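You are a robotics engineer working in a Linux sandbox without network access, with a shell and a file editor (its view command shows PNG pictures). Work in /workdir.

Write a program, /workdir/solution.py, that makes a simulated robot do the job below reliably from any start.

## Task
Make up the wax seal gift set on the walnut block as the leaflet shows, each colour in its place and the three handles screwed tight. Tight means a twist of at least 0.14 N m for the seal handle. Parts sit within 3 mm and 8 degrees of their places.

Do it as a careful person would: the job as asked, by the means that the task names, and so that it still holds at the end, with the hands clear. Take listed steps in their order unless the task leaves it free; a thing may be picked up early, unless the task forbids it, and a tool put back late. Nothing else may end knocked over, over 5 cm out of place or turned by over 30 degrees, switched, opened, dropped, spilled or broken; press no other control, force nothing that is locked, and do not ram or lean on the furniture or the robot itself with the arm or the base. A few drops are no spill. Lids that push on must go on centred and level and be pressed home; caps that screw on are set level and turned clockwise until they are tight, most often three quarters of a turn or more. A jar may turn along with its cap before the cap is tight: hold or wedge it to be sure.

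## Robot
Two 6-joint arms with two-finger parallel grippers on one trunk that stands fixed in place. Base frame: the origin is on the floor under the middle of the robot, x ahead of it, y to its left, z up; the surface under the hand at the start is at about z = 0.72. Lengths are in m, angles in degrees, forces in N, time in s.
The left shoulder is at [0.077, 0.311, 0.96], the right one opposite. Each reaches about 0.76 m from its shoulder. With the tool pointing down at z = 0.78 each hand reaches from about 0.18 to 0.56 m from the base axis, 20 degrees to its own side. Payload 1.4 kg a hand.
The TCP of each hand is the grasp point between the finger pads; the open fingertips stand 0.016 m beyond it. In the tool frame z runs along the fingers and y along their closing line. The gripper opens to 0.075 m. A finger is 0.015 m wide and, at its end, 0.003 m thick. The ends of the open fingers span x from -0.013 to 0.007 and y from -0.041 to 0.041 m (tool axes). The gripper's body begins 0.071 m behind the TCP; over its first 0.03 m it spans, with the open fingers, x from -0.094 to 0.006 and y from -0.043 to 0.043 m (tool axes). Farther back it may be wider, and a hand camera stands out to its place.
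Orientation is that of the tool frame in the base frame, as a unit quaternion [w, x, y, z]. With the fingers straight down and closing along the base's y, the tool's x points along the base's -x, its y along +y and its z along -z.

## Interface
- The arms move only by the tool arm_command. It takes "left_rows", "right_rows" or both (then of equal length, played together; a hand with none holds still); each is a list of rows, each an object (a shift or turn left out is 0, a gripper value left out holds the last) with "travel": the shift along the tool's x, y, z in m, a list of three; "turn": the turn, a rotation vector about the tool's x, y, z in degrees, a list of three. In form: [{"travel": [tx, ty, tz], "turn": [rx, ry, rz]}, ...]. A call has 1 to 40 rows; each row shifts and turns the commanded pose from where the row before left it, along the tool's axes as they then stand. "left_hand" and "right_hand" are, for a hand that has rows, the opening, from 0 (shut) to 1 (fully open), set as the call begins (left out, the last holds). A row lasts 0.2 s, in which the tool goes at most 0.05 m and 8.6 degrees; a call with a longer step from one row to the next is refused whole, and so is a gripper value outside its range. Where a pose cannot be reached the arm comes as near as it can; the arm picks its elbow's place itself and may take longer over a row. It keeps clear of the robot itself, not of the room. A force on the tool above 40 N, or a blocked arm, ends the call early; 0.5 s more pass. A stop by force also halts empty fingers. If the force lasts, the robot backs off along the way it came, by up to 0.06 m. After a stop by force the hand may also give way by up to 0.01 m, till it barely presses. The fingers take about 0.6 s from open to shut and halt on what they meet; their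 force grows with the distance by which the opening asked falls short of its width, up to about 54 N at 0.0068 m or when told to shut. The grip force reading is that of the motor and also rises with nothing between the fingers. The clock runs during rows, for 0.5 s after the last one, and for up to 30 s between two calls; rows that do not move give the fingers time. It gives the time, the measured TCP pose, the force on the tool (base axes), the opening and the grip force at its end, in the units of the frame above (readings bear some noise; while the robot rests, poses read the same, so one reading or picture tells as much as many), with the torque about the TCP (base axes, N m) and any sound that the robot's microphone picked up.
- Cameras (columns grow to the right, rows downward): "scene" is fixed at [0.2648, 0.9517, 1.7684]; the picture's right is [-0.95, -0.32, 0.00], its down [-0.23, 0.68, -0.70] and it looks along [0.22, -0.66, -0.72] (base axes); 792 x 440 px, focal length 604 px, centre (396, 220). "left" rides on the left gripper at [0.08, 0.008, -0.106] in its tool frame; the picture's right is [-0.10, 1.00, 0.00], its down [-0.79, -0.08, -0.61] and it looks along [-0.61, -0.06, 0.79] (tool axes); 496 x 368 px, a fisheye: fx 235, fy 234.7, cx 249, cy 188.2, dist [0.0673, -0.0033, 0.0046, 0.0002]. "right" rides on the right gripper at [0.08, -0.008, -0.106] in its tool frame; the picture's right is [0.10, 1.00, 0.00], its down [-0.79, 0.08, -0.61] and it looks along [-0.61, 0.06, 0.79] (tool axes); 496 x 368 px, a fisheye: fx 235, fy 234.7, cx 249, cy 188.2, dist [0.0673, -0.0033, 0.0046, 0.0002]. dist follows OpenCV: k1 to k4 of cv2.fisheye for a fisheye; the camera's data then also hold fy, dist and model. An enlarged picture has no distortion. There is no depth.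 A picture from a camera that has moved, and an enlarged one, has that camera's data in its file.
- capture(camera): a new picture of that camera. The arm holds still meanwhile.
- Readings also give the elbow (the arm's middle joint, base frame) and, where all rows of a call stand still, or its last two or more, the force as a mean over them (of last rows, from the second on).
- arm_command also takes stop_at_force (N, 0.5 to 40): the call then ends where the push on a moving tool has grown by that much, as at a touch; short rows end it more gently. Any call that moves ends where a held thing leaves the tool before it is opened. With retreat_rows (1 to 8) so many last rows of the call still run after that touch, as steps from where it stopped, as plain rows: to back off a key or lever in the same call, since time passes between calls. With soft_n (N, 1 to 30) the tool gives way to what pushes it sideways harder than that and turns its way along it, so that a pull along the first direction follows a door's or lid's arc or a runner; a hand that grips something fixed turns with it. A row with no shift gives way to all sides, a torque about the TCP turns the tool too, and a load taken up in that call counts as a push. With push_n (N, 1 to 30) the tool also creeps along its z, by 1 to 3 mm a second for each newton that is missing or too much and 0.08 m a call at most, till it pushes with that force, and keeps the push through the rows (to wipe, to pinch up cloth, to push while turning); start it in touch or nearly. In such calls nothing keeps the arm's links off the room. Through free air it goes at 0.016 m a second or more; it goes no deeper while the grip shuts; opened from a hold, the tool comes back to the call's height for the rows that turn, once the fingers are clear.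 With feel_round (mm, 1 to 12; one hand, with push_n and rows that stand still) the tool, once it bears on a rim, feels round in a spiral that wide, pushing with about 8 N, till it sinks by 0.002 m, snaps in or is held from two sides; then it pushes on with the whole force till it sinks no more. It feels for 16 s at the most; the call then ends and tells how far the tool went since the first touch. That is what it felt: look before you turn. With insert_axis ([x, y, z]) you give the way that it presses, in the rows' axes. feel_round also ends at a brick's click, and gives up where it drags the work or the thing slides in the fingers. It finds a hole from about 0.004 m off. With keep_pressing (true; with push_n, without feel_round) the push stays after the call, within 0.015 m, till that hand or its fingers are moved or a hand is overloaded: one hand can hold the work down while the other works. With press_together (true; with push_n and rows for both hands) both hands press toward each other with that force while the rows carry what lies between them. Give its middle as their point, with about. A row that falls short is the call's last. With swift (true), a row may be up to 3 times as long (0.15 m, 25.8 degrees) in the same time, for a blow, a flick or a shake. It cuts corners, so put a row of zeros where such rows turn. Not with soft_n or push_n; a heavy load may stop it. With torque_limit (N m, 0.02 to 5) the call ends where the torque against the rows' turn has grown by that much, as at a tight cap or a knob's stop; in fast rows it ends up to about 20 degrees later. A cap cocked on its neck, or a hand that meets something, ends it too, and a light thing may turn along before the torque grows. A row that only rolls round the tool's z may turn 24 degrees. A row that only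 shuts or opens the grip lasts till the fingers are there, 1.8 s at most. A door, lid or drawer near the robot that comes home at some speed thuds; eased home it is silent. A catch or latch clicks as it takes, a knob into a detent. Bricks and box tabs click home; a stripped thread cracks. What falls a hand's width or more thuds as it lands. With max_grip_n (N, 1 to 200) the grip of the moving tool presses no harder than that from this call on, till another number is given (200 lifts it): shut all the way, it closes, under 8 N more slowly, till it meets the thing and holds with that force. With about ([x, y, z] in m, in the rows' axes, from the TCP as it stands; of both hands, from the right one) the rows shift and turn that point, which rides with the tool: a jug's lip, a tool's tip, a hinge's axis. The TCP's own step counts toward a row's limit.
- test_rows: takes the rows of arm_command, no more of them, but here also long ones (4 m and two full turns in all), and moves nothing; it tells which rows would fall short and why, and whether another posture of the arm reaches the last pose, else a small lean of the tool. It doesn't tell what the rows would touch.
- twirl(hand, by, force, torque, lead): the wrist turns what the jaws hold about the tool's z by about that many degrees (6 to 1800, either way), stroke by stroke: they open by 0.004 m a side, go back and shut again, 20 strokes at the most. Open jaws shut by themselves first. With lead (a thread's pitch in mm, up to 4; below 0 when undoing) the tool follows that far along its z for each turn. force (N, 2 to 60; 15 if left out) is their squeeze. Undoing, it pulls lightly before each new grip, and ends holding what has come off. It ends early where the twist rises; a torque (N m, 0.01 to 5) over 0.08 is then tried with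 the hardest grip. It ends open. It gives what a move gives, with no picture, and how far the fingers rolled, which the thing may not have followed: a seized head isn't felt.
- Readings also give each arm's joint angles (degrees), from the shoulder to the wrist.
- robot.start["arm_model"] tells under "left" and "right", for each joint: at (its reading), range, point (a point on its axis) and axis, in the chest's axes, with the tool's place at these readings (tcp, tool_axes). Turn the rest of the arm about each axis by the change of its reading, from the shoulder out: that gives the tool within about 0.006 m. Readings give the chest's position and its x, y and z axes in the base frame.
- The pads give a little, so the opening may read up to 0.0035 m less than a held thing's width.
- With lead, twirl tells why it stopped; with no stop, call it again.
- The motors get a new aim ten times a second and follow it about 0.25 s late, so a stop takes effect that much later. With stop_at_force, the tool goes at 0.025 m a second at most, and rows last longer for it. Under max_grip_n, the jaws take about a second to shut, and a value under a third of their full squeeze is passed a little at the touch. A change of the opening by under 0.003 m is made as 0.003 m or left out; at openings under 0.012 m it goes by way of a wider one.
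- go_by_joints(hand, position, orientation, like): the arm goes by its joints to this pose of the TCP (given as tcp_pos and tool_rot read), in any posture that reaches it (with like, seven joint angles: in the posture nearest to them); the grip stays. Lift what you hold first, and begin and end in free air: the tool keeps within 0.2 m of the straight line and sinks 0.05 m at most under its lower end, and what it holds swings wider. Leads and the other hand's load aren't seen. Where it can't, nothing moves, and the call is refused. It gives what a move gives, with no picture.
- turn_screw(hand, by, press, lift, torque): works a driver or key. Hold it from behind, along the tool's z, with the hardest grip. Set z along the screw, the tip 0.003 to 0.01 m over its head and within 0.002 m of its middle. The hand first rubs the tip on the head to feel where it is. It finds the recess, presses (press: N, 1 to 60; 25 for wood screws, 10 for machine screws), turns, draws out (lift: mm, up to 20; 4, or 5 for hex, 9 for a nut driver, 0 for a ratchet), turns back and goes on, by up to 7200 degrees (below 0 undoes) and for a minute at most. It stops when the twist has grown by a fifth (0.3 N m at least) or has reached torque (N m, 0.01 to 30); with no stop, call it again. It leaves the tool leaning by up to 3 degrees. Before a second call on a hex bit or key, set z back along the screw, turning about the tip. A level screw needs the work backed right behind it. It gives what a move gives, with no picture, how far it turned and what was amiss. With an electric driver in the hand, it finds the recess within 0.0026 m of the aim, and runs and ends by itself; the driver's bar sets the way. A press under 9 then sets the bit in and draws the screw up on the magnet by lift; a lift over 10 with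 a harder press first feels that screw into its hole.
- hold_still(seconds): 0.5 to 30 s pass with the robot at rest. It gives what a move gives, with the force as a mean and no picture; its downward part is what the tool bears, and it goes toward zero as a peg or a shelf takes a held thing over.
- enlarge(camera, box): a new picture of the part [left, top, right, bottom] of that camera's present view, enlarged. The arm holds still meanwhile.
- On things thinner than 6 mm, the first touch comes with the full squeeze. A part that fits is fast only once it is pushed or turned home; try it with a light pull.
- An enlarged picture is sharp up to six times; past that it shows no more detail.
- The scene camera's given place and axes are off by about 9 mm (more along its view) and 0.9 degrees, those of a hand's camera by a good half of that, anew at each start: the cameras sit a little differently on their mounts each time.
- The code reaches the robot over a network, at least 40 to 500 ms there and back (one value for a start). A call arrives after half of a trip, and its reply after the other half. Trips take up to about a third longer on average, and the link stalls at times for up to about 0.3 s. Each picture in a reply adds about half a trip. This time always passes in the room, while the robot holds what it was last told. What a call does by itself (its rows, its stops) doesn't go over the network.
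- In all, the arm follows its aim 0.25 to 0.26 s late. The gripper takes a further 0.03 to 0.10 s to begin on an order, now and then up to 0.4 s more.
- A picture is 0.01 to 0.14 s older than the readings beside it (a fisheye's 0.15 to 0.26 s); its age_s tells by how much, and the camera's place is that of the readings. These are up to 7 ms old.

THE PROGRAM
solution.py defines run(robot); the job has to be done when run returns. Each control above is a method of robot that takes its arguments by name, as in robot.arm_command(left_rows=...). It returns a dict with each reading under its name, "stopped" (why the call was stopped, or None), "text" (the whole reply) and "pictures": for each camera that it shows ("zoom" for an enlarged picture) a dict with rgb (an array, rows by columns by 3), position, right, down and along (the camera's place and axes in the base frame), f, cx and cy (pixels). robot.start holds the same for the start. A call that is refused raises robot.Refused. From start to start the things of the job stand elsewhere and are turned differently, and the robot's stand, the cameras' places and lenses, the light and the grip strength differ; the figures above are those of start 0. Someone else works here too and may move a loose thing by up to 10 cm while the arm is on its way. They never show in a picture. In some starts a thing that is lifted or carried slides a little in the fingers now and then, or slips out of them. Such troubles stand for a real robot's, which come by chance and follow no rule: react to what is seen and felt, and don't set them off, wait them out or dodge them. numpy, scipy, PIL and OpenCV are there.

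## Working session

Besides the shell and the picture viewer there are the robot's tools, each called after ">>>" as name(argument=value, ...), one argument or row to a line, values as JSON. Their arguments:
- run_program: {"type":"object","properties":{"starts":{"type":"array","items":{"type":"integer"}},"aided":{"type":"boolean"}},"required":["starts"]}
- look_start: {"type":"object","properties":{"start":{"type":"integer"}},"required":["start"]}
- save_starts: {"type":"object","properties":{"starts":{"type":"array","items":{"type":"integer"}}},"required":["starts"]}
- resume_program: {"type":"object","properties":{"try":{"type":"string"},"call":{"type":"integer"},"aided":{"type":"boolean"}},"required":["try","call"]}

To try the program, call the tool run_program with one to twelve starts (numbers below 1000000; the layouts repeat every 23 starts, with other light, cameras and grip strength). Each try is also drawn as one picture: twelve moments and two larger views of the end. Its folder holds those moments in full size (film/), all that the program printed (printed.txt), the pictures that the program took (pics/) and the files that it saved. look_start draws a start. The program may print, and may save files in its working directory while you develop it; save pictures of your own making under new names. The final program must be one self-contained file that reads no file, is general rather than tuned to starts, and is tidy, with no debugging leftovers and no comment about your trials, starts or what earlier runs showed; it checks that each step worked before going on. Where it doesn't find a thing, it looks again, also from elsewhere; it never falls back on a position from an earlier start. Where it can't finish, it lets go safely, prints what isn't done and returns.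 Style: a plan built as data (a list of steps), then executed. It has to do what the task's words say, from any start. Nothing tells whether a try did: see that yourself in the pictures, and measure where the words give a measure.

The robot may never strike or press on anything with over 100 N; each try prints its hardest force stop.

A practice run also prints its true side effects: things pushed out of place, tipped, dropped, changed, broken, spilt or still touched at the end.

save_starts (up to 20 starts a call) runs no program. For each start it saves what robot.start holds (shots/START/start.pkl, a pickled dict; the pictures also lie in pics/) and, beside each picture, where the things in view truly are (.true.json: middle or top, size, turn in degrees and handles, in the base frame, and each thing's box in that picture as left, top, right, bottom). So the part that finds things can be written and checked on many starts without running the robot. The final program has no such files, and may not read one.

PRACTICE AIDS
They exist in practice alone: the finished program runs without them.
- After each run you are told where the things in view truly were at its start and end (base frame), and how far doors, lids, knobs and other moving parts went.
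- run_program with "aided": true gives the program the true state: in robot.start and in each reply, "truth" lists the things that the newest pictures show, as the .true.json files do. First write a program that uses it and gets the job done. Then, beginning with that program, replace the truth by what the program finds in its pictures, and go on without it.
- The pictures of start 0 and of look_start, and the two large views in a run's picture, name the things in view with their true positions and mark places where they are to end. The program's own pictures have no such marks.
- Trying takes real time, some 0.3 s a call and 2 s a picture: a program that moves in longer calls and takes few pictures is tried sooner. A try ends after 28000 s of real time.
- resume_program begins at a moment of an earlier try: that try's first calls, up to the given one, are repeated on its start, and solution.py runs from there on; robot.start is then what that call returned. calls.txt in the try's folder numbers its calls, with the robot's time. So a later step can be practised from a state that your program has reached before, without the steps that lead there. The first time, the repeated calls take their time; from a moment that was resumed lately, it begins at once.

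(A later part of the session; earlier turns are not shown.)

```bash
cd /workdir/dev; cat geo.py vis.py
```

```text
from collections import namedtuple
from contextlib import suppress
from dataclasses import dataclass
from functools import cache, cached_property
from itertools import product

import cv2
import numpy as np
from scipy.spatial import ConvexHull
from scipy.spatial.transform import Rotation

# ---------------------------------------------------------------- geometry

MM = 0.001
X, Y, Z = np.eye(3)


def unit(v):
    v = np.asarray(v, float)
    return v / np.maximum(np.linalg.norm(v, axis=-1, keepdims=True), 1e-12)


def length(v):
    return np.linalg.norm(v, axis=-1)


def shift(p):
    T = np.eye(4)
    T[:3, 3] = p
    return T


def frame(R, p=(0, 0, 0)):
    T = shift(p)
    T[:3, :3] = R
    return T


def turn(vector, about=(0, 0, 0)):
    """Rotation by a vector in degrees about a point."""
    R = cv2.Rodrigues(np.radians(np.asarray(vector, float)))[0]
    return frame(R, about - R @ about)


def turn_of(T):
    return Rotation.from_matrix(T[:3, :3]).as_rotvec(degrees=True)


def inv(T):
    return np.linalg.inv(T)


def apply(T, points):
    return np.asarray(points) @ T[:3, :3].T + T[:3, 3]


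def angle(a, b):
    return np.degrees(np.arccos(np.clip(unit(a) @ unit(b), -1, 1)))


def swing(a, b):
    """Rotation vector of the shortest turn from direction a to direction b."""
    return unit(np.cross(a, b) + 1e-9 * X) * angle(a, b)


def offset(A, B):
    """What takes pose A to pose B: a rotation vector and a shift, in the axes that both are given in."""
    return turn_of(B @ inv(A)), B[:3, 3] - A[:3, 3]


def nudged(T, rotation, travel):
    """Poses turned about their own origins and shifted."""
    moved = turn(rotation) @ T
    moved[..., :3, 3] = T[..., :3, 3] + travel
    return moved


def polygon(sides, inner, phase=0.0):
    a = np.radians(phase + (np.arange(sides) + 0.5) * 360 / sides)
    return inner / np.cos(np.pi / sides) * np.stack([np.cos(a), np.sin(a)], 1)


def rectangle(x, y):
    return np.array([[x, y], [-x, y], [-x, -y], [x, -y]]) / 2


def ring(outline, z):
    return np.c_[outline, np.full(len(outline), z)]


def spread(A, B, gap):
    """Points about a gap apart on the segments A-B, and the segment of each."""
    count = np.maximum(1, np.round(length(B - A) / gap)).astype(int)
    index = np.repeat(np.arange(len(A)), count)
    part = (np.arange(count.sum()) - np.repeat(np.cumsum(count) - count, count) + 0.5) / count[index]
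    return A[index] + (B - A)[index] * part[:, None], index


class Solid:
    """A convex body, whose square edges may be rounded."""

    def __init__(self, corners, rounding=0.0):
        hull, self.rounding = ConvexHull(corners), rounding
        self.corners = hull.points[hull.vertices]
        self.planes = hull.equations[np.unique(hull.equations.round(5) + 0.0, axis=0, return_index=True)[1]]
        face = np.repeat(np.arange(len(hull.simplices)), 3)
        k = np.tile(np.arange(3), len(hull.simplices))
        other = hull.neighbors[face, k]
        bend = (hull.equations[face, :3] * hull.equations[other, :3]).sum(1)
        keep = (face < other) & (bend < 0.9999)
        self.ends = [hull.points[hull.simplices[face, (k + i) % 3]][keep] for i in (1, 2)]
        self.sides = hull.equations[face[keep]], hull.equations[other[keep]]
        self.sharp = bend[keep] < 0.6
        self.middle = self.corners.mean(0)
        self.radius = length(self.corners - self.middle).max()

    def distance(self, points):
        return (points @ self.planes[:, :3].T + self.planes[:, 3]).max(-1)

    def entry(self, eye, points):
        """How far from the eye to each point the line of sight enters the body (inf where it misses)."""
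        start = self.planes @ np.r_[eye, 1]
        slope = (points - eye) @ self.planes[:, :3].T + 1e-12
        t = -start / slope
        enter, leave = np.where(slope < 0, t, 0).max(1), np.where(slope > 0, t, np.inf).min(1)
        return np.where(enter < leave, enter, np.inf)

    def edges(self, eye, gap):
        """Points on the edges that face the eye, their directions, and which of them lie on the outline."""
        first, second = (side @ np.r_[eye, 1] > 0 for side in self.sides)
        keep = (first != second) | (first & self.sharp)
        A, B = (end[keep] for end in self.ends)
        points, i = spread(A, B, gap * np.clip(length(B - A) / (30 * MM), 1, 3))
        along = unit(B - A)[i]
        along *= np.sign((np.cross(points - eye, along) * (self.middle - points)).sum(1))[:, None]
        inward, outline = unit(np.cross(points - eye, along)), (first != second)[keep][i]
        cut = sum(abs((side[keep][i, :3] * inward).sum(1)) for side in self.sides) - 1
        return points + inward * (self.rounding * outline * cut)[:, None], along, outline


def prism(outline, low, high, rounding=0.0):
    return Solid(np.r_[ring(outline, low), ring(outline, high)] * MM, rounding * MM)


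def lathe(*profile, sides=28):
    return Solid(np.concatenate([ring(polygon(sides, r), z) for z, r in profile]) * MM)


def box(low, high):
    return Solid(np.array(np.meshgrid(*zip(low, high))).reshape(3, -1).T * MM)


class Shape:
    """A rigid thing made of convex bodies."""

    def __init__(self, *solids):
        self.solids = solids
        self.corners = np.concatenate([s.corners for s in solids])
        self.middle = np.r_[self.corners[:, :2].mean(0), (self.corners[:, 2].min() + self.corners[:, 2].max()) / 2]
        self.radius = length(self.corners - self.middle).max()

    @cached_property
    def surface(self):
        """Points a few millimetres apart all over the thing."""
        points = [self.corners]
        for solid in self.solids:
            steps = [np.linspace(a, b, int((b - a) / (3.5 * MM)) + 2) for a, b in zip(solid.corners.min(0), solid.corners.max(0))]
            grid = np.array(list(product(*steps)))
            depth = grid @ solid.planes[:, :3].T + solid.planes[:, 3]
            onto = grid - solid.planes[depth.argmax(1), :3] * depth.max(1, keepdims=True)
            points.append(onto[(abs(depth.max(1)) < 2 * MM) & (solid.distance(onto) < 0.2 * MM)])
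        return np.concatenate(points)

    def distance(self, points):
        return np.min([s.distance(points) for s in self.solids], 0)

    def entry(self, eye, points):
        return np.min([s.entry(eye, points) for s in self.solids], 0)

    def edges(self, eye, gap):
        """Visible edge points; along an outline the thing lies to the right in the picture."""
        found = []
        for solid in self.solids:
            points, along, outline = solid.edges(eye, gap)
            beside = points - 0.2 * MM * unit(np.cross(points - eye, along))
            entry = np.min([np.full(len(points), np.inf)]
                           + [s.entry(eye, beside) for s in self.solids if s is not solid], 0)
            keep = (entry > 1.005) & (np.isinf(entry) | (entry > 1.02) | ~outline)
            found.append((points[keep], along[keep], (outline & np.isinf(entry))[keep]))
        return [np.concatenate(x) for x in zip(*found)]


# ---------------------------------------------------------------- pictures

GAMMA = 1.5
TONES = np.float32([[0.3, 2, 0], [0.5, -2, 1.5], [0.2, 0, -1.5]]) / GAMMA

# Where each colour lies in the plane of red over green and green over blue.
PALETTE = {
    "plain": [(0, 0.05), (0.3, 0.4), (0.55, 0.55), (0.62, 0.65), (0.65, 0.3), (1.0, 0.35), (-0.1, 0.15)],
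    "red": [(2.1, 0.05), (1.65, 0.05), (1.7, 0.35)],
    "green": [(-1.1, 0.5), (-0.85, 0.45), (-0.58, 0.3), (-0.45, 0.62), (-0.1, 0.65)],
    "blue": [(-0.6, -0.72), (-0.35, -0.45), (-0.05, -0.48)],
    "purple": [(0.9, -0.85), (0.65, -0.6), (0.95, -0.58)],
    "teal": [(-1.25, 0), (-0.8, 0)],
    "pink": [(1.05, -0.17), (0.8, -0.1)],
    "gold": [(0.5, 1.55), (0.5, 1.1), (0.2, 0.95), (0.8, 1.3), (1.05, 1.9)],
}


@cache
def nearness(colour, faded):
    """A table over the colour plane: 1 where this colour is the nearest by far, 0 where another is.

    A faded colour, as glare leaves it, has only to be told from the plain ones."""
    grid = np.dstack(np.meshgrid(*[np.arange(-2.5, 2.5, 0.05)] * 2))
    own, others = PALETTE[colour], [spot for name in PALETTE if name != colour for spot in PALETTE[name]]
    if faded:
        own, others = np.r_[own, np.array(own[:2]) * 0.5, np.array(own[:1]) * 0.3], PALETTE["plain"] + PALETTE["gold"]
    own, others = (length(grid[:, :, None] - np.array(spots)).min(2) for spots in (own, others))
    return np.clip(0.5 + 2 * (others - own), 0, 1).astype(np.float32)


def sample(image, pixels):
    grid = pixels.astype(np.float32).reshape(len(pixels), -1, 2)
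    values = cv2.remap(image, grid, None, cv2.INTER_LINEAR, borderMode=cv2.BORDER_REPLICATE)
    return values.reshape(pixels.shape[:-1] + image.shape[2:])


class View:
    """An enlarged picture. tone holds log brightness, red over green and green over blue."""

    def __init__(self, picture, pose):
        self.rgb, self.pose = picture["rgb"], pose
        self.f, self.centre = picture["f"], np.array([picture["cx"], picture["cy"]]) - 0.5
        self.light = cv2.GaussianBlur((self.rgb.astype(np.float32) + 15) ** GAMMA, (0, 0), 0.8)
        self.tone = np.log(self.light) @ TONES
        self.outline = cache(self.outline)

    @property
    def eye(self):
        return self.pose[:3, 3]

    def likeness(self, colour, faded=False):
        bright = self.tone[..., 0]
        if colour == "pale":
            return np.clip(2 * (bright - np.percentile(bright, 25) - 0.15), 0, 1)
        if colour == "white":
            tint = length(self.tone[..., 1:] - np.float32([0.1, 0.15]))
            return np.clip(5 * (bright - np.median(bright) - 0.15), 0, 1) * np.clip(2.7 - 9 * tint, 0, 1)
        like = sample(nearness(colour, faded and colour != "gold"), (self.tone[..., 1:] + 2.5) / 0.05)
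        glare = (self.rgb[..., 1] > 225) * (self.tone[..., 1] < 0.15) * np.clip(0.5 + 2 * self.tone[..., 2], 0, 1)
        return np.maximum(like, glare) if colour == "gold" else like

    def outline(self, colour):
        """What lies inside the outline of a part of this colour, brass included; a tea light's cup has none of its own."""
        return None if colour == "white" else np.maximum(self.likeness(colour, faded=True), self.likeness("gold"))

    def pixels(self, points):
        local = (points - self.eye) @ self.pose[:3, :3]
        return local[..., :2] / np.maximum(local[..., 2:], 1e-3) * self.f + self.centre

    def rays(self, pixels):
        flat = (np.asarray(pixels, float) - self.centre) / self.f
        return unit(np.concatenate([flat, np.ones_like(flat[..., :1])], -1) @ self.pose[:3, :3].T)

    def on_level(self, pixels, z):
        rays = self.rays(pixels)
        return self.eye + rays * (z - self.eye[2]) / np.minimum(rays[..., 2:], -1e-3)

    def shows(self, pixels, border=3):
        return ((pixels > border) & (pixels < np.array(self.rgb.shape[1::-1]) - 1 - border)).all(-1)

    def hidden(self, points, things):
        hidden = np.zeros(len(points), bool)
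        for shape, T in things:
            back = inv(T)
            hidden |= shape.entry(apply(back, self.eye), apply(back, points)) < 0.99
        return hidden


def edge_marks(view, shape, T, likeness, blockers, span):
    """Looks across every visible edge of a shape for steps in the picture."""
    gap = max(0.6 * MM, 5 * length(T[:3, 3] - view.eye) / view.f)
    points, along, outline = shape.edges(apply(inv(T), view.eye), gap)
    points, along = apply(T, points), along @ T[:3, :3].T
    pixels = view.pixels(points)
    keep = view.shows(pixels)
    keep[keep] = ~view.hidden(points[keep], blockers)
    if keep.sum() < 12:
        return None
    points, along, outline, pixels = points[keep], along[keep], outline[keep], pixels[keep]
    tangent = unit(view.pixels(points + 1e-4 * along) - pixels)
    normal = tangent[:, ::-1] * [-1, 1]
    steps = np.arange(-np.ceil(span) - 4, np.ceil(span) + 5)
    line = pixels[:, None] + steps[:, None] * normal[:, None]
    light = np.mean([sample(view.light, line + k * tangent[:, None]) for k in (-2, 0, 2)], 0)
    change = length((light[:, 2:] - light[:, :-2]) / cv2.blur(light, (11, 1))[:, 1:-1] @ TONES)
    before, peak, after = change[:, 2:-4], change[:, 3:-3], change[:, 4:-2]
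    place = steps[4:-4] + 0.5 * np.clip((before - after) / np.minimum(before - 2 * peak + after, -1e-6), -1, 1)
    weight = (peak >= before) * (peak > after) * peak ** 2 / (peak ** 2 + 0.07 ** 2) * (peak > 0.025)
    if likeness is not None:
        like = sample(likeness, line)
        inside, outside = like[:, 7:-1], like[:, 1:-7]
        weight = weight * np.where(outline[:, None], np.clip(0.2 + 0.3 * inside + inside - outside, 0.03, 1), 0.7)
    return points, normal, place, weight


def fit(view, shape, T, turns, shifts, blockers, likeness=None, span=12.0, expected=None, pivot=None):
    """Moves a shape till its edges lie on the picture's, and tells what share of them do.

    turns (degrees, about the pivot) and shifts (mm) tell how far it is likely to be from the expected pose:
    one number, one for each axis, or three directions as columns."""
    pivot = shift(shape.middle if pivot is None else pivot)
    expected = (T if expected is None else expected) @ pivot
    turns, shifts = (np.array(v) if np.ndim(v) == 2 else np.eye(3) * v for v in (turns, shifts))
    widths = [span * 0.6 ** i for i in range(12) if span * 0.6 ** i > 1.2] + [1.0, 0.8]
    for width in widths:
        marks = edge_marks(view, shape, T, likeness, blockers, 2.5 * width)
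        if marks is None:
            return T, 0.0
        points, normal, place, weight = marks
        local = (points - view.eye) @ view.pose[:3, :3]
        pull = np.c_[normal, -(normal * local[:, :2]).sum(1) / local[:, 2]] * view.f / local[:, 2:]
        pull = pull @ view.pose[:3, :3].T
        J = np.c_[np.cross(points - (T @ pivot)[:3, 3], pull) @ np.radians(turns), pull @ shifts * MM]
        rotation, travel = offset(T @ pivot, expected)
        home = np.r_[inv(turns) @ rotation, inv(shifts) @ travel / MM]
        step = np.zeros(6)
        for _ in range(4):
            near = weight * np.exp(-0.5 * ((place - (J @ step)[:, None]) / width) ** 2)
            total = near.sum(1) + 1e-9
            trust = total / (total + 0.15) / (2.0 * width) ** 2
            target = (near * place).sum(1) / total
            step = np.linalg.solve(J.T @ (J * trust[:, None]) + np.eye(6), J.T @ (trust * target) + home)
        T = nudged(T @ pivot, turns @ step[:3], shifts @ step[3:] * MM) @ inv(pivot)
    return T, float((weight * np.exp(-0.5 * ((place - (J @ step)[:, None]) / 1.2) ** 2)).max(1).mean())
```

```bash
cd /workdir/dev; cat things.py hand.py
```

```text
# ---------------------------------------------------------------- the kit
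# Sizes are in mm. Places are given in the block's frame: from the middle of its top, x from the lettering to
# the far edge, z up.

TABLE, POCKET_DEPTH = -28 * MM, 6.8 * MM
POCKETS = {
    "slot 1": ((0, 105), lambda e: rectangle(91.7 + 2 * e, 14.2 + 2 * e)),
    "slot 2": ((0, 75), lambda e: rectangle(91.7 + 2 * e, 14.2 + 2 * e)),
    "slot 3": ((0, 45), lambda e: rectangle(91.7 + 2 * e, 14.2 + 2 * e)),
    "slot 4": ((0, 15), lambda e: rectangle(91.7 + 2 * e, 14.2 + 2 * e)),
    "round pocket": ((-36, -98), lambda e: polygon(16, 19.8 + e)),
    "triangular pocket": ((-32, -40), lambda e: polygon(3, 10.5 + e, 180)),
    "hexagonal pocket": ((36, -100), lambda e: polygon(6, 14 + e)),
    "square pocket": ((36, -40), lambda e: polygon(4, 12.5 + e)),
}
BOARD, PEG_STRIP = box((-120, -370, -28), (120, 370, -19)), box((20, -355, -19), (70, -175, -13))
FRAME, BLOCK = box((-88, -143, -19), (88, 143, -10)), box((-75, -130, -10), (75, 130, 0))
PEGS = [prism(polygon(8, 3) + (45, y), -13, -4) for y in (-200, -265, -330)]


class Fixture(Shape):
    """The block in its frame on the board. Of the pockets, the rims show and a part of the pale floors."""

    def __init__(self):
        super().__init__(BOARD, PEG_STRIP, FRAME, BLOCK, *PEGS)
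        self.feet = [ring(rectangle(151.5, 261.5), -10.3) * MM, ring(rectangle(176, 286), -19) * MM]
        self.rings = [[ring(outline(e) + middle, z) * MM for e, z in ((0, -6.6), (0, -1), (0.75, 0))]
                      for middle, outline in POCKETS.values()]

    def edges(self, eye, gap):
        def sides(loop):
            return unit(np.roll(loop, -1, 0) - loop)

        def depth_inside(points, loop):
            seen = eye + (points - eye) * (loop[0, 2] - eye[2]) / (points[:, 2:] - eye[2])
            return ((seen[:, None] - loop) * np.cross(Z, sides(loop))).sum(-1).min(1)

        points, along, _ = super().edges(eye, gap)
        found = [(points, along, np.zeros(len(points), bool))]
        for loop in self.feet:
            points, i = spread(loop, np.roll(loop, -1, 0), 3 * gap)
            keep = RAISED.entry(eye, points) > 0.99
            found.append((points[keep], sides(loop)[i][keep], np.zeros(keep.sum(), bool)))
        for loops in self.rings:
            for loop in loops:
                points, i = spread(loop, np.roll(loop, -1, 0), gap)
                inside = [depth_inside(points, other) for other in loops if other is not loop]
                pale = np.min(inside, 0) > 0
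                keep = pale | ((loop is loops[2]) & (inside[0] < -3 * MM))
                found.append((points[keep], -sides(loop)[i][keep], pale[keep]))
        return [np.concatenate(x) for x in zip(*found)]


class Relief:
    """The heights of what is on the table, on a grid of millimetres."""
    HALF = np.array([420, 640])

    def __init__(self, things=(), heights=None):
        self.heights = np.full(2 * self.HALF, TABLE, np.float32) if heights is None else heights.copy()
        for shape, T in things:
            for solid in shape.solids:
                corners = self.cells(apply(T, solid.corners))
                i, j = np.mgrid[tuple(slice(c.min(), c.max() + 1) for c in corners)]
                planes = solid.planes @ inv(T)
                side = (np.dstack([i, j]) - self.HALF) * MM @ planes[:, :2].T + planes[:, 3]
                level = -side / np.where(abs(planes[:, 2]) < 1e-6, 1e-6, planes[:, 2])
                top, bottom = level[..., planes[:, 2] > -1e-6].min(-1), level[..., planes[:, 2] <= -1e-6].max(-1)
                self.heights[i, j] = np.maximum(self.heights[i, j], np.where(top > bottom, top, TABLE))

    def cells(self, points):
        return tuple(np.clip(np.rint(points[..., k] / MM).astype(int) + n, 0, 2 * n - 1) for k, n in enumerate(self.HALF))

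    def pocketed(self):
        heights = self.heights.copy()
        for middle, outline in POCKETS.values():
            cv2.fillConvexPoly(heights, np.int32(np.rint(outline(0) + middle + self.HALF))[:, ::-1], -POCKET_DEPTH)
        return Relief(heights=heights)

    def widened(self, mm):
        return Relief(heights=(cv2.dilate if mm > 0 else cv2.erode)(self.heights, np.ones((2 * abs(mm) + 1,) * 2)))

    def gap(self, points):
        return points[..., 2] - self.heights[self.cells(points)]

    def landings(self, points, direction, ahead):
        """The distances ahead at which points that go in a direction touch down."""
        down = self.gap(points + ahead[:, None, None] * direction).min(1) <= 0
        return ahead[1:][down[1:] & ~down[:-1]]


FIXTURE, RAISED, HERE = Fixture(), Shape(BOARD, FRAME, BLOCK), np.eye(4)
FLOORS = Shape(*[prism(outline(-1) + middle, -4, -3) for middle, outline in POCKETS.values()])
GROUND = Relief([(FIXTURE, HERE)])
SURFACE = GROUND.pocketed()
FOOTING = SURFACE.widened(-2)


def tilted(tilt, bearings):
    return [(turn(Z * bearing) @ turn(Y * tilt))[:3, 2] for bearing in bearings]


def spins(count, axis=Z, about=(0, 0, 0)):
    return np.array([turn(axis * 360 * i / count, about) for i in range(count)])


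# Where a part may be pinched. The place is a frame on the part with the pads closing along y and the tool coming
# down z, leaning by one of the angles. The fingertips go this deep below it; None puts the pads' middle on it.
# A part that yields rolls into line with pads that meet it askew.
Pinch = namedtuple("Pinch", "place width gap angles depth yields cost")


class Form:
    """A kind of part. rests and leanings are its directions that point up when it lies level or against something,
    turns are those that leave it as it was, slides those that leave most of its edges in line, and from its tips
    it falls back by itself when it is let go."""
    tips, slides, stable, play = [], [], 1, 2.5 * MM

    def lean(self, T):
        return min(angle(T[2, :3], up) for up in self.rests)

    def usual(self, T):
        return np.interp(T[2, :3] @ self.rests[0], [-0.9, -0.1, 1], [0.55, 0.88, 1])

    def as_felt(self, hold, width):
        """The hold that agrees with the width between the fingers."""
        return hold

    def apart(self, A, B):
        """The angle between two poses."""
        traces = (A[:3, :3].T @ B[:3, :3] * self.turns[:, :3, :3]).sum((1, 2))
        return np.degrees(np.arccos(np.clip((traces.max() - 1) / 2, -1, 1)))


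class Stick(Form):
    shape = skin = Shape(prism(rectangle(90, 13), 0, 15, rounding=1.4))
    rests, leanings, yaw_step, guesses = [Z, Y], [unit(Z + Y), unit(Z - Y)], 6, 4
    turns = (spins(2)[:, None] @ spins(2, X, shape.middle)).reshape(-1, 4, 4)
    tips, stable, squeeze = [30 * X, -30 * X], 2, 20
    slides = [shift(11 * MM * X), shift(-11 * MM * X)]
    pinches = [Pinch(shift([x * MM, 0, 7.5 * MM]) @ turn(X * roll) @ shift(Z * height / 2 * MM), width, 7,
                     range(-45, 61, 15), depth, True, abs(x) / 50 + (7 - depth) / 2)
               for x in (-24, 0, 24) for roll, width, height, depth in
               ((0, 13, 15, 7), (0, 13, 15, 4.5), (90, 15, 13, 6), (90, 15, 13, 3.5))]

    def as_felt(self, hold, width):
        return hold if (abs(hold[1, 1]) > 0.7) == (width < 14 * MM) else turn(X * 90, self.shape.middle) @ hold


class TeaLight(Form):
    shape, skin = Shape(lathe((0, 18.55), (15.8, 18.55))), Shape(lathe((15.3, 18.55), (15.8, 18.55)))
    rests, leanings, yaw_step, guesses = [Z], tilted(22, [0]), 45, 5
    turns, squeeze = spins(36), 10
    pinches = [Pinch(shift(16 * MM * Z), 38, 8, range(-30, 51, 10), 8, False, 0)]


class Die(Form):
    yaw_step, guesses, squeeze, stable, tips = 12, 10, 40, 2, [30 * X, -30 * X, 30 * Y, -30 * Y]

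    def __init__(self, sides, inner, phase=0):
        stud = lathe((16, 3.95), (23.5, 3.95), (25, 2.95), sides=20)
        self.shape = self.skin = Shape(prism(polygon(sides, inner, phase), 0, 16, rounding=0.3), stud)
        bearings = np.linspace(0, 360 / sides, 12 // sides, endpoint=False)
        self.rests = [Z] + tilted(90, [phase + 180])
        self.leanings = tilted(21, bearings) + tilted(42, bearings) + tilted(150, bearings[::2])
        self.turns = spins(sides)
        by_stud = [Pinch(shift(25 * MM * Z) @ turn(Z * spin), 7.9, 4.5, range(-60, 101, 10), 8, False, 0)
                   for spin in range(0, 360 // sides, 15)]
        edge = turn(Z * (phase + 180)) @ shift(np.array([inner * (2 if sides == 3 else 1), 0, 8]) * MM) @ turn(Y * 90)
        by_faces = [Pinch(edge @ turn(Z * spin), 16, 6, range(-45, 46, 15), 13 if sides == 3 else 6.5, True, 1)
                    for spin in (90, -90)]
        by_sides = [Pinch(shift(8 * MM * Z) @ turn(X * flip) @ shift(8 * MM * Z) @ turn(Z * (phase + spin)),
                          inner * (3 if sides == 3 else 2), 6, range(-45, 61, 15), 10, False, 2)
                    for flip in (0, 180) for spin in (90, -90)]
        self.pinches = by_stud + by_faces + by_sides


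class Handle(Form):
    shape = Shape(lathe((0, 7.9), (12, 7.9)), lathe((12, 7.9), (16.5, 9.4), (26, 6.9)),
                  lathe((26, 6.9), (50, 13.45), (66, 13.45), (70, 11.3), (75, 5.9)))
    skin = Shape(*shape.solids[1:])
    rests, leanings, yaw_step, guesses = tilted(83, [0]) + [Z], tilted(105, [0]), 10, 5
    turns, tips, squeeze, play = spins(60), [18 * Y, -18 * Y], 30, 4 * MM
    pinches = [Pinch(shift(58 * MM * Z), 27, 11, [*range(-150, -29, 15), *range(15, 151, 9)], None, False, 0)]
    pinches += [Pinch(shift(z * MM * Z) @ turn(Y * 90) @ turn(Z * spin), width, 6, range(-45, 46, 15), depth, False, cost)
                for z, width, depth, cost in ((56, 27, 6, 3), (56, 27, 3, 5), (56, 27, 1, 8), (6, 16, 5, 5), (6, 16, 2, 8))
                for spin in (0, 180)]


Part = namedtuple("Part", "name colour form")
STICK, HANDLE = Stick(), Handle()
PARTS = {part.name: part for part in [
    Part("red stick", "red", STICK), Part("green stick", "green", STICK),
    Part("blue stick", "blue", STICK), Part("purple stick", "purple", STICK),
    Part("tea light", "white", TeaLight()),
    Part("pink handle", "pink", HANDLE), Part("teal handle", "teal", HANDLE), Part("yellow handle", "gold", HANDLE),
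    Part("triangular die", "gold", Die(3, 10, 180)), Part("square die", "gold", Die(4, 12)),
    Part("hexagonal die", "gold", Die(6, 13.5)),
]}


# ---------------------------------------------------------------- the robot

SIDE = {"left": 1.0, "right": -1.0}
JOINT_RANGE = np.array([[-140, 140], [-88, 118], [16, 175], [-88, 88], [-88, 88], [-118, 118]], float)
UPPER_ARM, FOREARM, ELBOW_KINK = 0.264, 0.2523, 13.77
WRIST = np.array([-0.044, 0, -0.1663])
PADS = np.array([-2, 0, 7]) * MM
FULL_OPENING, PAD_GIVE = 0.075, 0.033 * MM


def finger_solids(side):
    """A finger whose pad lies at y = 0, from sections (z, x from, x to, y from, y to)."""
    sections = [(16, -4.3, 5, 0, 2), (14, -6.8, 6.5, 0, 2.7), (-12, -29, 6.5, 0, 7.5), (-53, -80, 6.5, 3.8, 25)]
    corners = [[(x, side * y, z) for x in (a, b) for y in (c, d)] for z, a, b, c, d in sections]
    return [Solid(np.concatenate(part) * MM) for part in (corners[:3], corners[2:])]


FINGERS = {side: Shape(*finger_solids(side)) for side in (-1, 1)}
PALM = Shape(box((-90, -43, -101), (8, 43, -62)))
BODY = Shape(*PALM.solids, box((55, -28, -135), (106, 28, -92)), prism(polygon(8, 30) - (44, 0), -240, -101))


def tool_pose(p, heading=0.0, lean=0.0):
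    """Fingers down, turned to a heading and leaning out along it, with the camera behind."""
    return shift(p) @ turn(Z * heading) @ turn(Y * (180 - lean))


def hub(name):
    return np.array([0.06, 0.3 * SIDE[name], 0.96])


def joint_angles(name, T):
    x, z = T[..., :3, 0], T[..., :3, 2]
    wrist = T[..., :3, 3] + T[..., :3, :3] @ WRIST - hub(name)
    outward = unit(wrist * [1, 1, 0])
    pitch = np.arctan2((z * outward).sum(-1), z[..., 2]) % (2 * np.pi)
    out = (wrist * outward).sum(-1) - 0.02 - 0.074 * np.sin(pitch)
    up = wrist[..., 2] - 0.074 * np.cos(pitch)
    upper, fore = UPPER_ARM, FOREARM
    cosine = (out ** 2 + up ** 2 - upper ** 2 - fore ** 2) / (2 * upper * fore)
    bend = np.arccos(np.clip(cosine, -1, 1))
    shoulder = np.arctan2(out, up) - np.arctan2(fore * np.sin(bend), upper + fore * np.cos(bend))
    elbow = bend + np.radians(ELBOW_KINK)
    level = np.cos(pitch)[..., None] * outward - np.sin(pitch)[..., None] * Z
    return np.degrees(np.stack([
        np.arctan2(wrist[..., 1], wrist[..., 0]), shoulder, elbow - np.maximum(cosine - 1, 0), pitch - shoulder - elbow,
        np.arcsin(np.clip((z * np.cross(Z, outward)).sum(-1), -1, 1)),
        np.arctan2((np.cross(level, x) * z).sum(-1), (level * x).sum(-1))], -1))


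def pose_at(name, angles):
    base, shoulder, elbow, wrist, side, roll = angles
    arm = shift(hub(name)) @ turn(Z * base) @ shift(0.02 * X) @ turn(Y * shoulder)
    arm = arm @ shift(UPPER_ARM * Z) @ turn(Y * (elbow - ELBOW_KINK)) @ shift(FOREARM * Z) @ turn(Y * (wrist + ELBOW_KINK))
    return arm @ shift(0.074 * Z) @ turn(-X * side) @ turn(Z * roll) @ shift(-WRIST)


def bent(name, T, by):
    """Where a tool pose goes when the joints turn on by some degrees."""
    angles = joint_angles(name, T)
    return pose_at(name, angles + by) @ inv(pose_at(name, angles)) @ T


def between(A, B, step=0.04, degrees=7.5):
    rotation, travel = offset(A, B)
    n = int(max(1, np.ceil(length(travel) / step), np.ceil(length(rotation) / degrees)))
    return [nudged(A, rotation * i / n, travel * i / n) for i in range(1, n + 1)]


class Setback(Exception):
    """A step has not worked."""


Load = namedtuple("Load", "part hold width")


class Hand:
    """One arm with its camera.

    Its poses are true ones in the block's frame. They follow from the readings by where the robot stands (base),
    what the joints' readings lack (bias) and what the last picture showed beyond that (error)."""

    def __init__(self, robot, name):
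        self.robot, self.name, self.reply = robot, name, robot.start
        self.lens = robot.start["pictures"][name]
        self.base, self.bias, self.error = np.eye(4), np.zeros(6), np.zeros((2, 3))
        self.doubt, self.anchors = np.diag([30.0, 30, 30, 5, 3, 3, 3, 3, 3]) ** 2, []
        self.aim, self.load, self.parked = self.reading, None, False
        axes = np.array([self.lens[k] for k in ("right", "down", "along")]).T
        self.mount = inv(self.reading) @ frame(Rotation.from_matrix(axes).as_matrix(), self.lens["position"])

    def read(self, what):
        return self.reply[f"{self.name}_{what}"]

    @property
    def reading(self):
        return frame(Rotation.from_quat(np.roll(self.read("tool_rot"), -1)).as_matrix(), self.read("tcp_pos"))

    @property
    def pose(self):
        return nudged(self.reckoned(), *self.error)

    @property
    def width(self):
        return self.read("width")

    @property
    def holding(self):
        return self.load is not None and self.width > 3 * MM

    def reckoned(self, more=0):
        return self.base @ bent(self.name, self.reading, self.bias + more)

    def as_read(self, T):
        return bent(self.name, inv(self.base) @ nudged(T, *-self.error), -self.bias)

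    def correct(self, tool, anchor):
        """Takes a pose for the true one. An anchor in a new posture also improves base and bias, by a Kalman step."""
        def gap(T):
            rotation, travel = offset(self.reckoned(), T)
            return np.r_[travel / MM, rotation]

        angles, at_ease = joint_angles(self.name, self.reading), length(offset(self.reading, self.aim)[1]) < 4 * MM
        if anchor and at_ease and all(abs(angles - other).max() > 8 for other in self.anchors):
            H = np.c_[np.eye(6)[:, :3], np.transpose([gap(self.reckoned(more)) for more in np.eye(6)])]
            gain = self.doubt @ H.T @ inv(H @ self.doubt @ H.T + np.diag([1.5] * 3 + [0.45] * 3) ** 2)
            step = gain @ gap(tool)
            self.base, self.bias = shift(step[:3] * MM) @ self.base, self.bias + step[3:]
            self.doubt = self.doubt - gain @ H @ self.doubt
            self.anchors.append(angles)
        self.error = np.array(offset(self.reckoned(), tool))

    def angles(self, T):
        return joint_angles(self.name, inv(self.base) @ T) - self.bias

    def room(self, T):
        """Degrees left to the nearest joint's end or to the robot's body; below zero the pose is out of reach."""
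        angles = self.angles(T)
        inward = -SIDE[self.name] * angles[..., 0]
        body = np.minimum(70 - inward, 170 - angles[..., 2] - np.maximum(inward, 12))
        return np.minimum(np.minimum(angles - JOINT_RANGE[:, 0], JOINT_RANGE[:, 1] - angles).min(-1), body)

    def gripper(self):
        return [(FINGERS[s], self.pose @ shift(s * Y * self.width / 2)) for s in (-1, 1)] + [(PALM, self.pose)]

    def carried(self):
        return [(self.load.part.form.shape, self.pose @ inv(self.load.hold))] if self.load else []

    def follow(self, poses, opening=None, rest=1, pressing=False, **options):
        """Leads the tool through poses, and tells whether a limit that was asked for has stopped it.

        In free air, a part of what the tool lags behind its aim is made up for from then on."""
        chain = [self.aim]
        for T in poses:
            chain += between(chain[-1], self.as_read(T), 0.048, 8.4)
        rows = [{"travel": S[:3, 3].tolist(), "turn": turn_of(S).tolist()} for S in inv(chain)[:-1] @ np.array(chain)[1:]]
        rows += [{}] * rest
        if opening is not None:
            options[f"{self.name}_hand"] = float(np.clip(opening / FULL_OPENING, 0, 1))
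        self.parked = False
        for i in range(0, len(rows), 40):
            self.reply = self.robot.arm_command(**{f"{self.name}_rows": rows[i:i + 40]}, **options)
            if self.reply["stopped"]:
                break
        stopped = self.reply["stopped"]
        self.aim = self.reading if stopped else chain[-1]
        if len(poses) and not pressing:
            rotation, travel = offset(self.reading, self.aim)
            self.aim = nudged(self.reading, (0.7 * rotation).clip(-0.6, 0.6), (0.7 * travel).clip(-2 * MM, 2 * MM))
        if self.load and abs(self.width - self.load.width) > 5 * MM:
            self.load = self.load._replace(width=self.width)
            raise Setback(f"the {self.load.part.name} has slipped")
        if stopped and not {"torque_limit", "stop_at_force"} & set(options):
            raise Setback(f"the {self.name} arm was stopped: {stopped}")
        return bool(stopped)

    def move(self, T, step=0.02, **options):
        return self.follow(between(self.pose, T, step), **options)

    def shut(self, force):
        self.follow([], opening=0, rest=3, max_grip_n=force)

    def open(self, opening):
        self.load = None
        self.follow([], opening=opening, rest=3)

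    def arc(self, *vias):
        """Poses from here through some others with the joints turning evenly, within their ranges."""
        angles, path = self.angles(np.array([self.pose, *vias])), []
        angles[1:-1] = angles[1:-1].clip(JOINT_RANGE[:, 0] + 5, JOINT_RANGE[:, 1] - 5)
        for first, last in zip(angles, angles[1:]):
            count, excess = 1, 1
            while excess >= 1 and abs(last - first).max() > 0.1:
                count = int(np.ceil(count * excess * 1.01))
                poses = [self.base @ pose_at(self.name, q + self.bias) for q in np.linspace(first, last, count)]
                excess = max(max(length(r) / 8, length(p) / 0.045) for r, p in map(offset, poses, poses[1:]))
                path += poses[1:] * int(excess < 1)
        return path

    def vantages(self, point, distance, aside=0):
        """Poses that show a point above the fingertips, with costs that favour near and steep views."""
        x, y, _ = point - apply(self.base, hub(self.name))
        found = []
        for factor, above, lean in product((1, 1.2, 1.45, 1.75), (21, 31), range(-10, 50, 5)):
            T = tool_pose([0, 0, 0], np.degrees(np.arctan2(y, x)) + aside, lean)
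            sight = T @ self.mount @ turn(X * above) @ shift(Z * distance * factor)
            T = shift(point - sight[:3, 3]) @ T
            if self.room(T) > 20:
                found.append((factor / abs(sight[2, 2]) ** 1.5 + 0.03 * above, T))
        return sorted(found, key=lambda f: f[0])

    def look(self, point, radius):
        """An enlarged picture of what lies round a point."""
        local = apply(inv(self.pose @ self.mount), point)
        off_axis = min(np.arctan2(length(local[:2]), local[2]), 1.0)
        bent = off_axis * np.polyval(np.r_[self.lens["dist"][::-1], 1], off_axis ** 2)
        pixel = unit(local[:2]) * bent * self.lens["f"] + [self.lens["cx"], self.lens["cy"]]
        half = np.clip(np.arctan2(radius, length(local)) * self.lens["f"], 40, 110)
        middle = np.clip(pixel, half, np.array(self.lens["rgb"].shape[1::-1]) - half)
        return self.enlarge(np.r_[middle - half, middle + half])

    def enlarge(self, window):
        picture = self.robot.enlarge(camera=self.name, box=[int(v) for v in window])["pictures"]["zoom"]
        return View(picture, self.pose @ self.mount)

    def calibrate(self):
        """Finds how the camera sits on its mount from where the open fingertips show."""
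        view, tool = self.enlarge([149, 130, 349, 330]), self.pose
        dark = np.clip((np.percentile(view.tone[..., 0], 85) - 0.35 - view.tone[..., 0]) / 0.4, 0, 1)
        fingers = Shape(*[Solid(s.corners + side * Y * self.width / 2) for side in FINGERS for s in FINGERS[side].solids])
        roots = [(Shape(box((-90, -80, -101), (8, 80, -35))), tool)]
        T, score = max((fit(view, fingers, tool @ shift(np.array([x, y, 0]) * MM), 0.2, 6, roots, dark, 14, tool, np.zeros(3))
                        for x, y in product(range(-10, 11, 5), repeat=2)), key=lambda f: f[1])
        if score > 0.35:
            self.mount = inv(T @ shift(0.9 * MM * Z)) @ view.pose
        return score > 0.35
```

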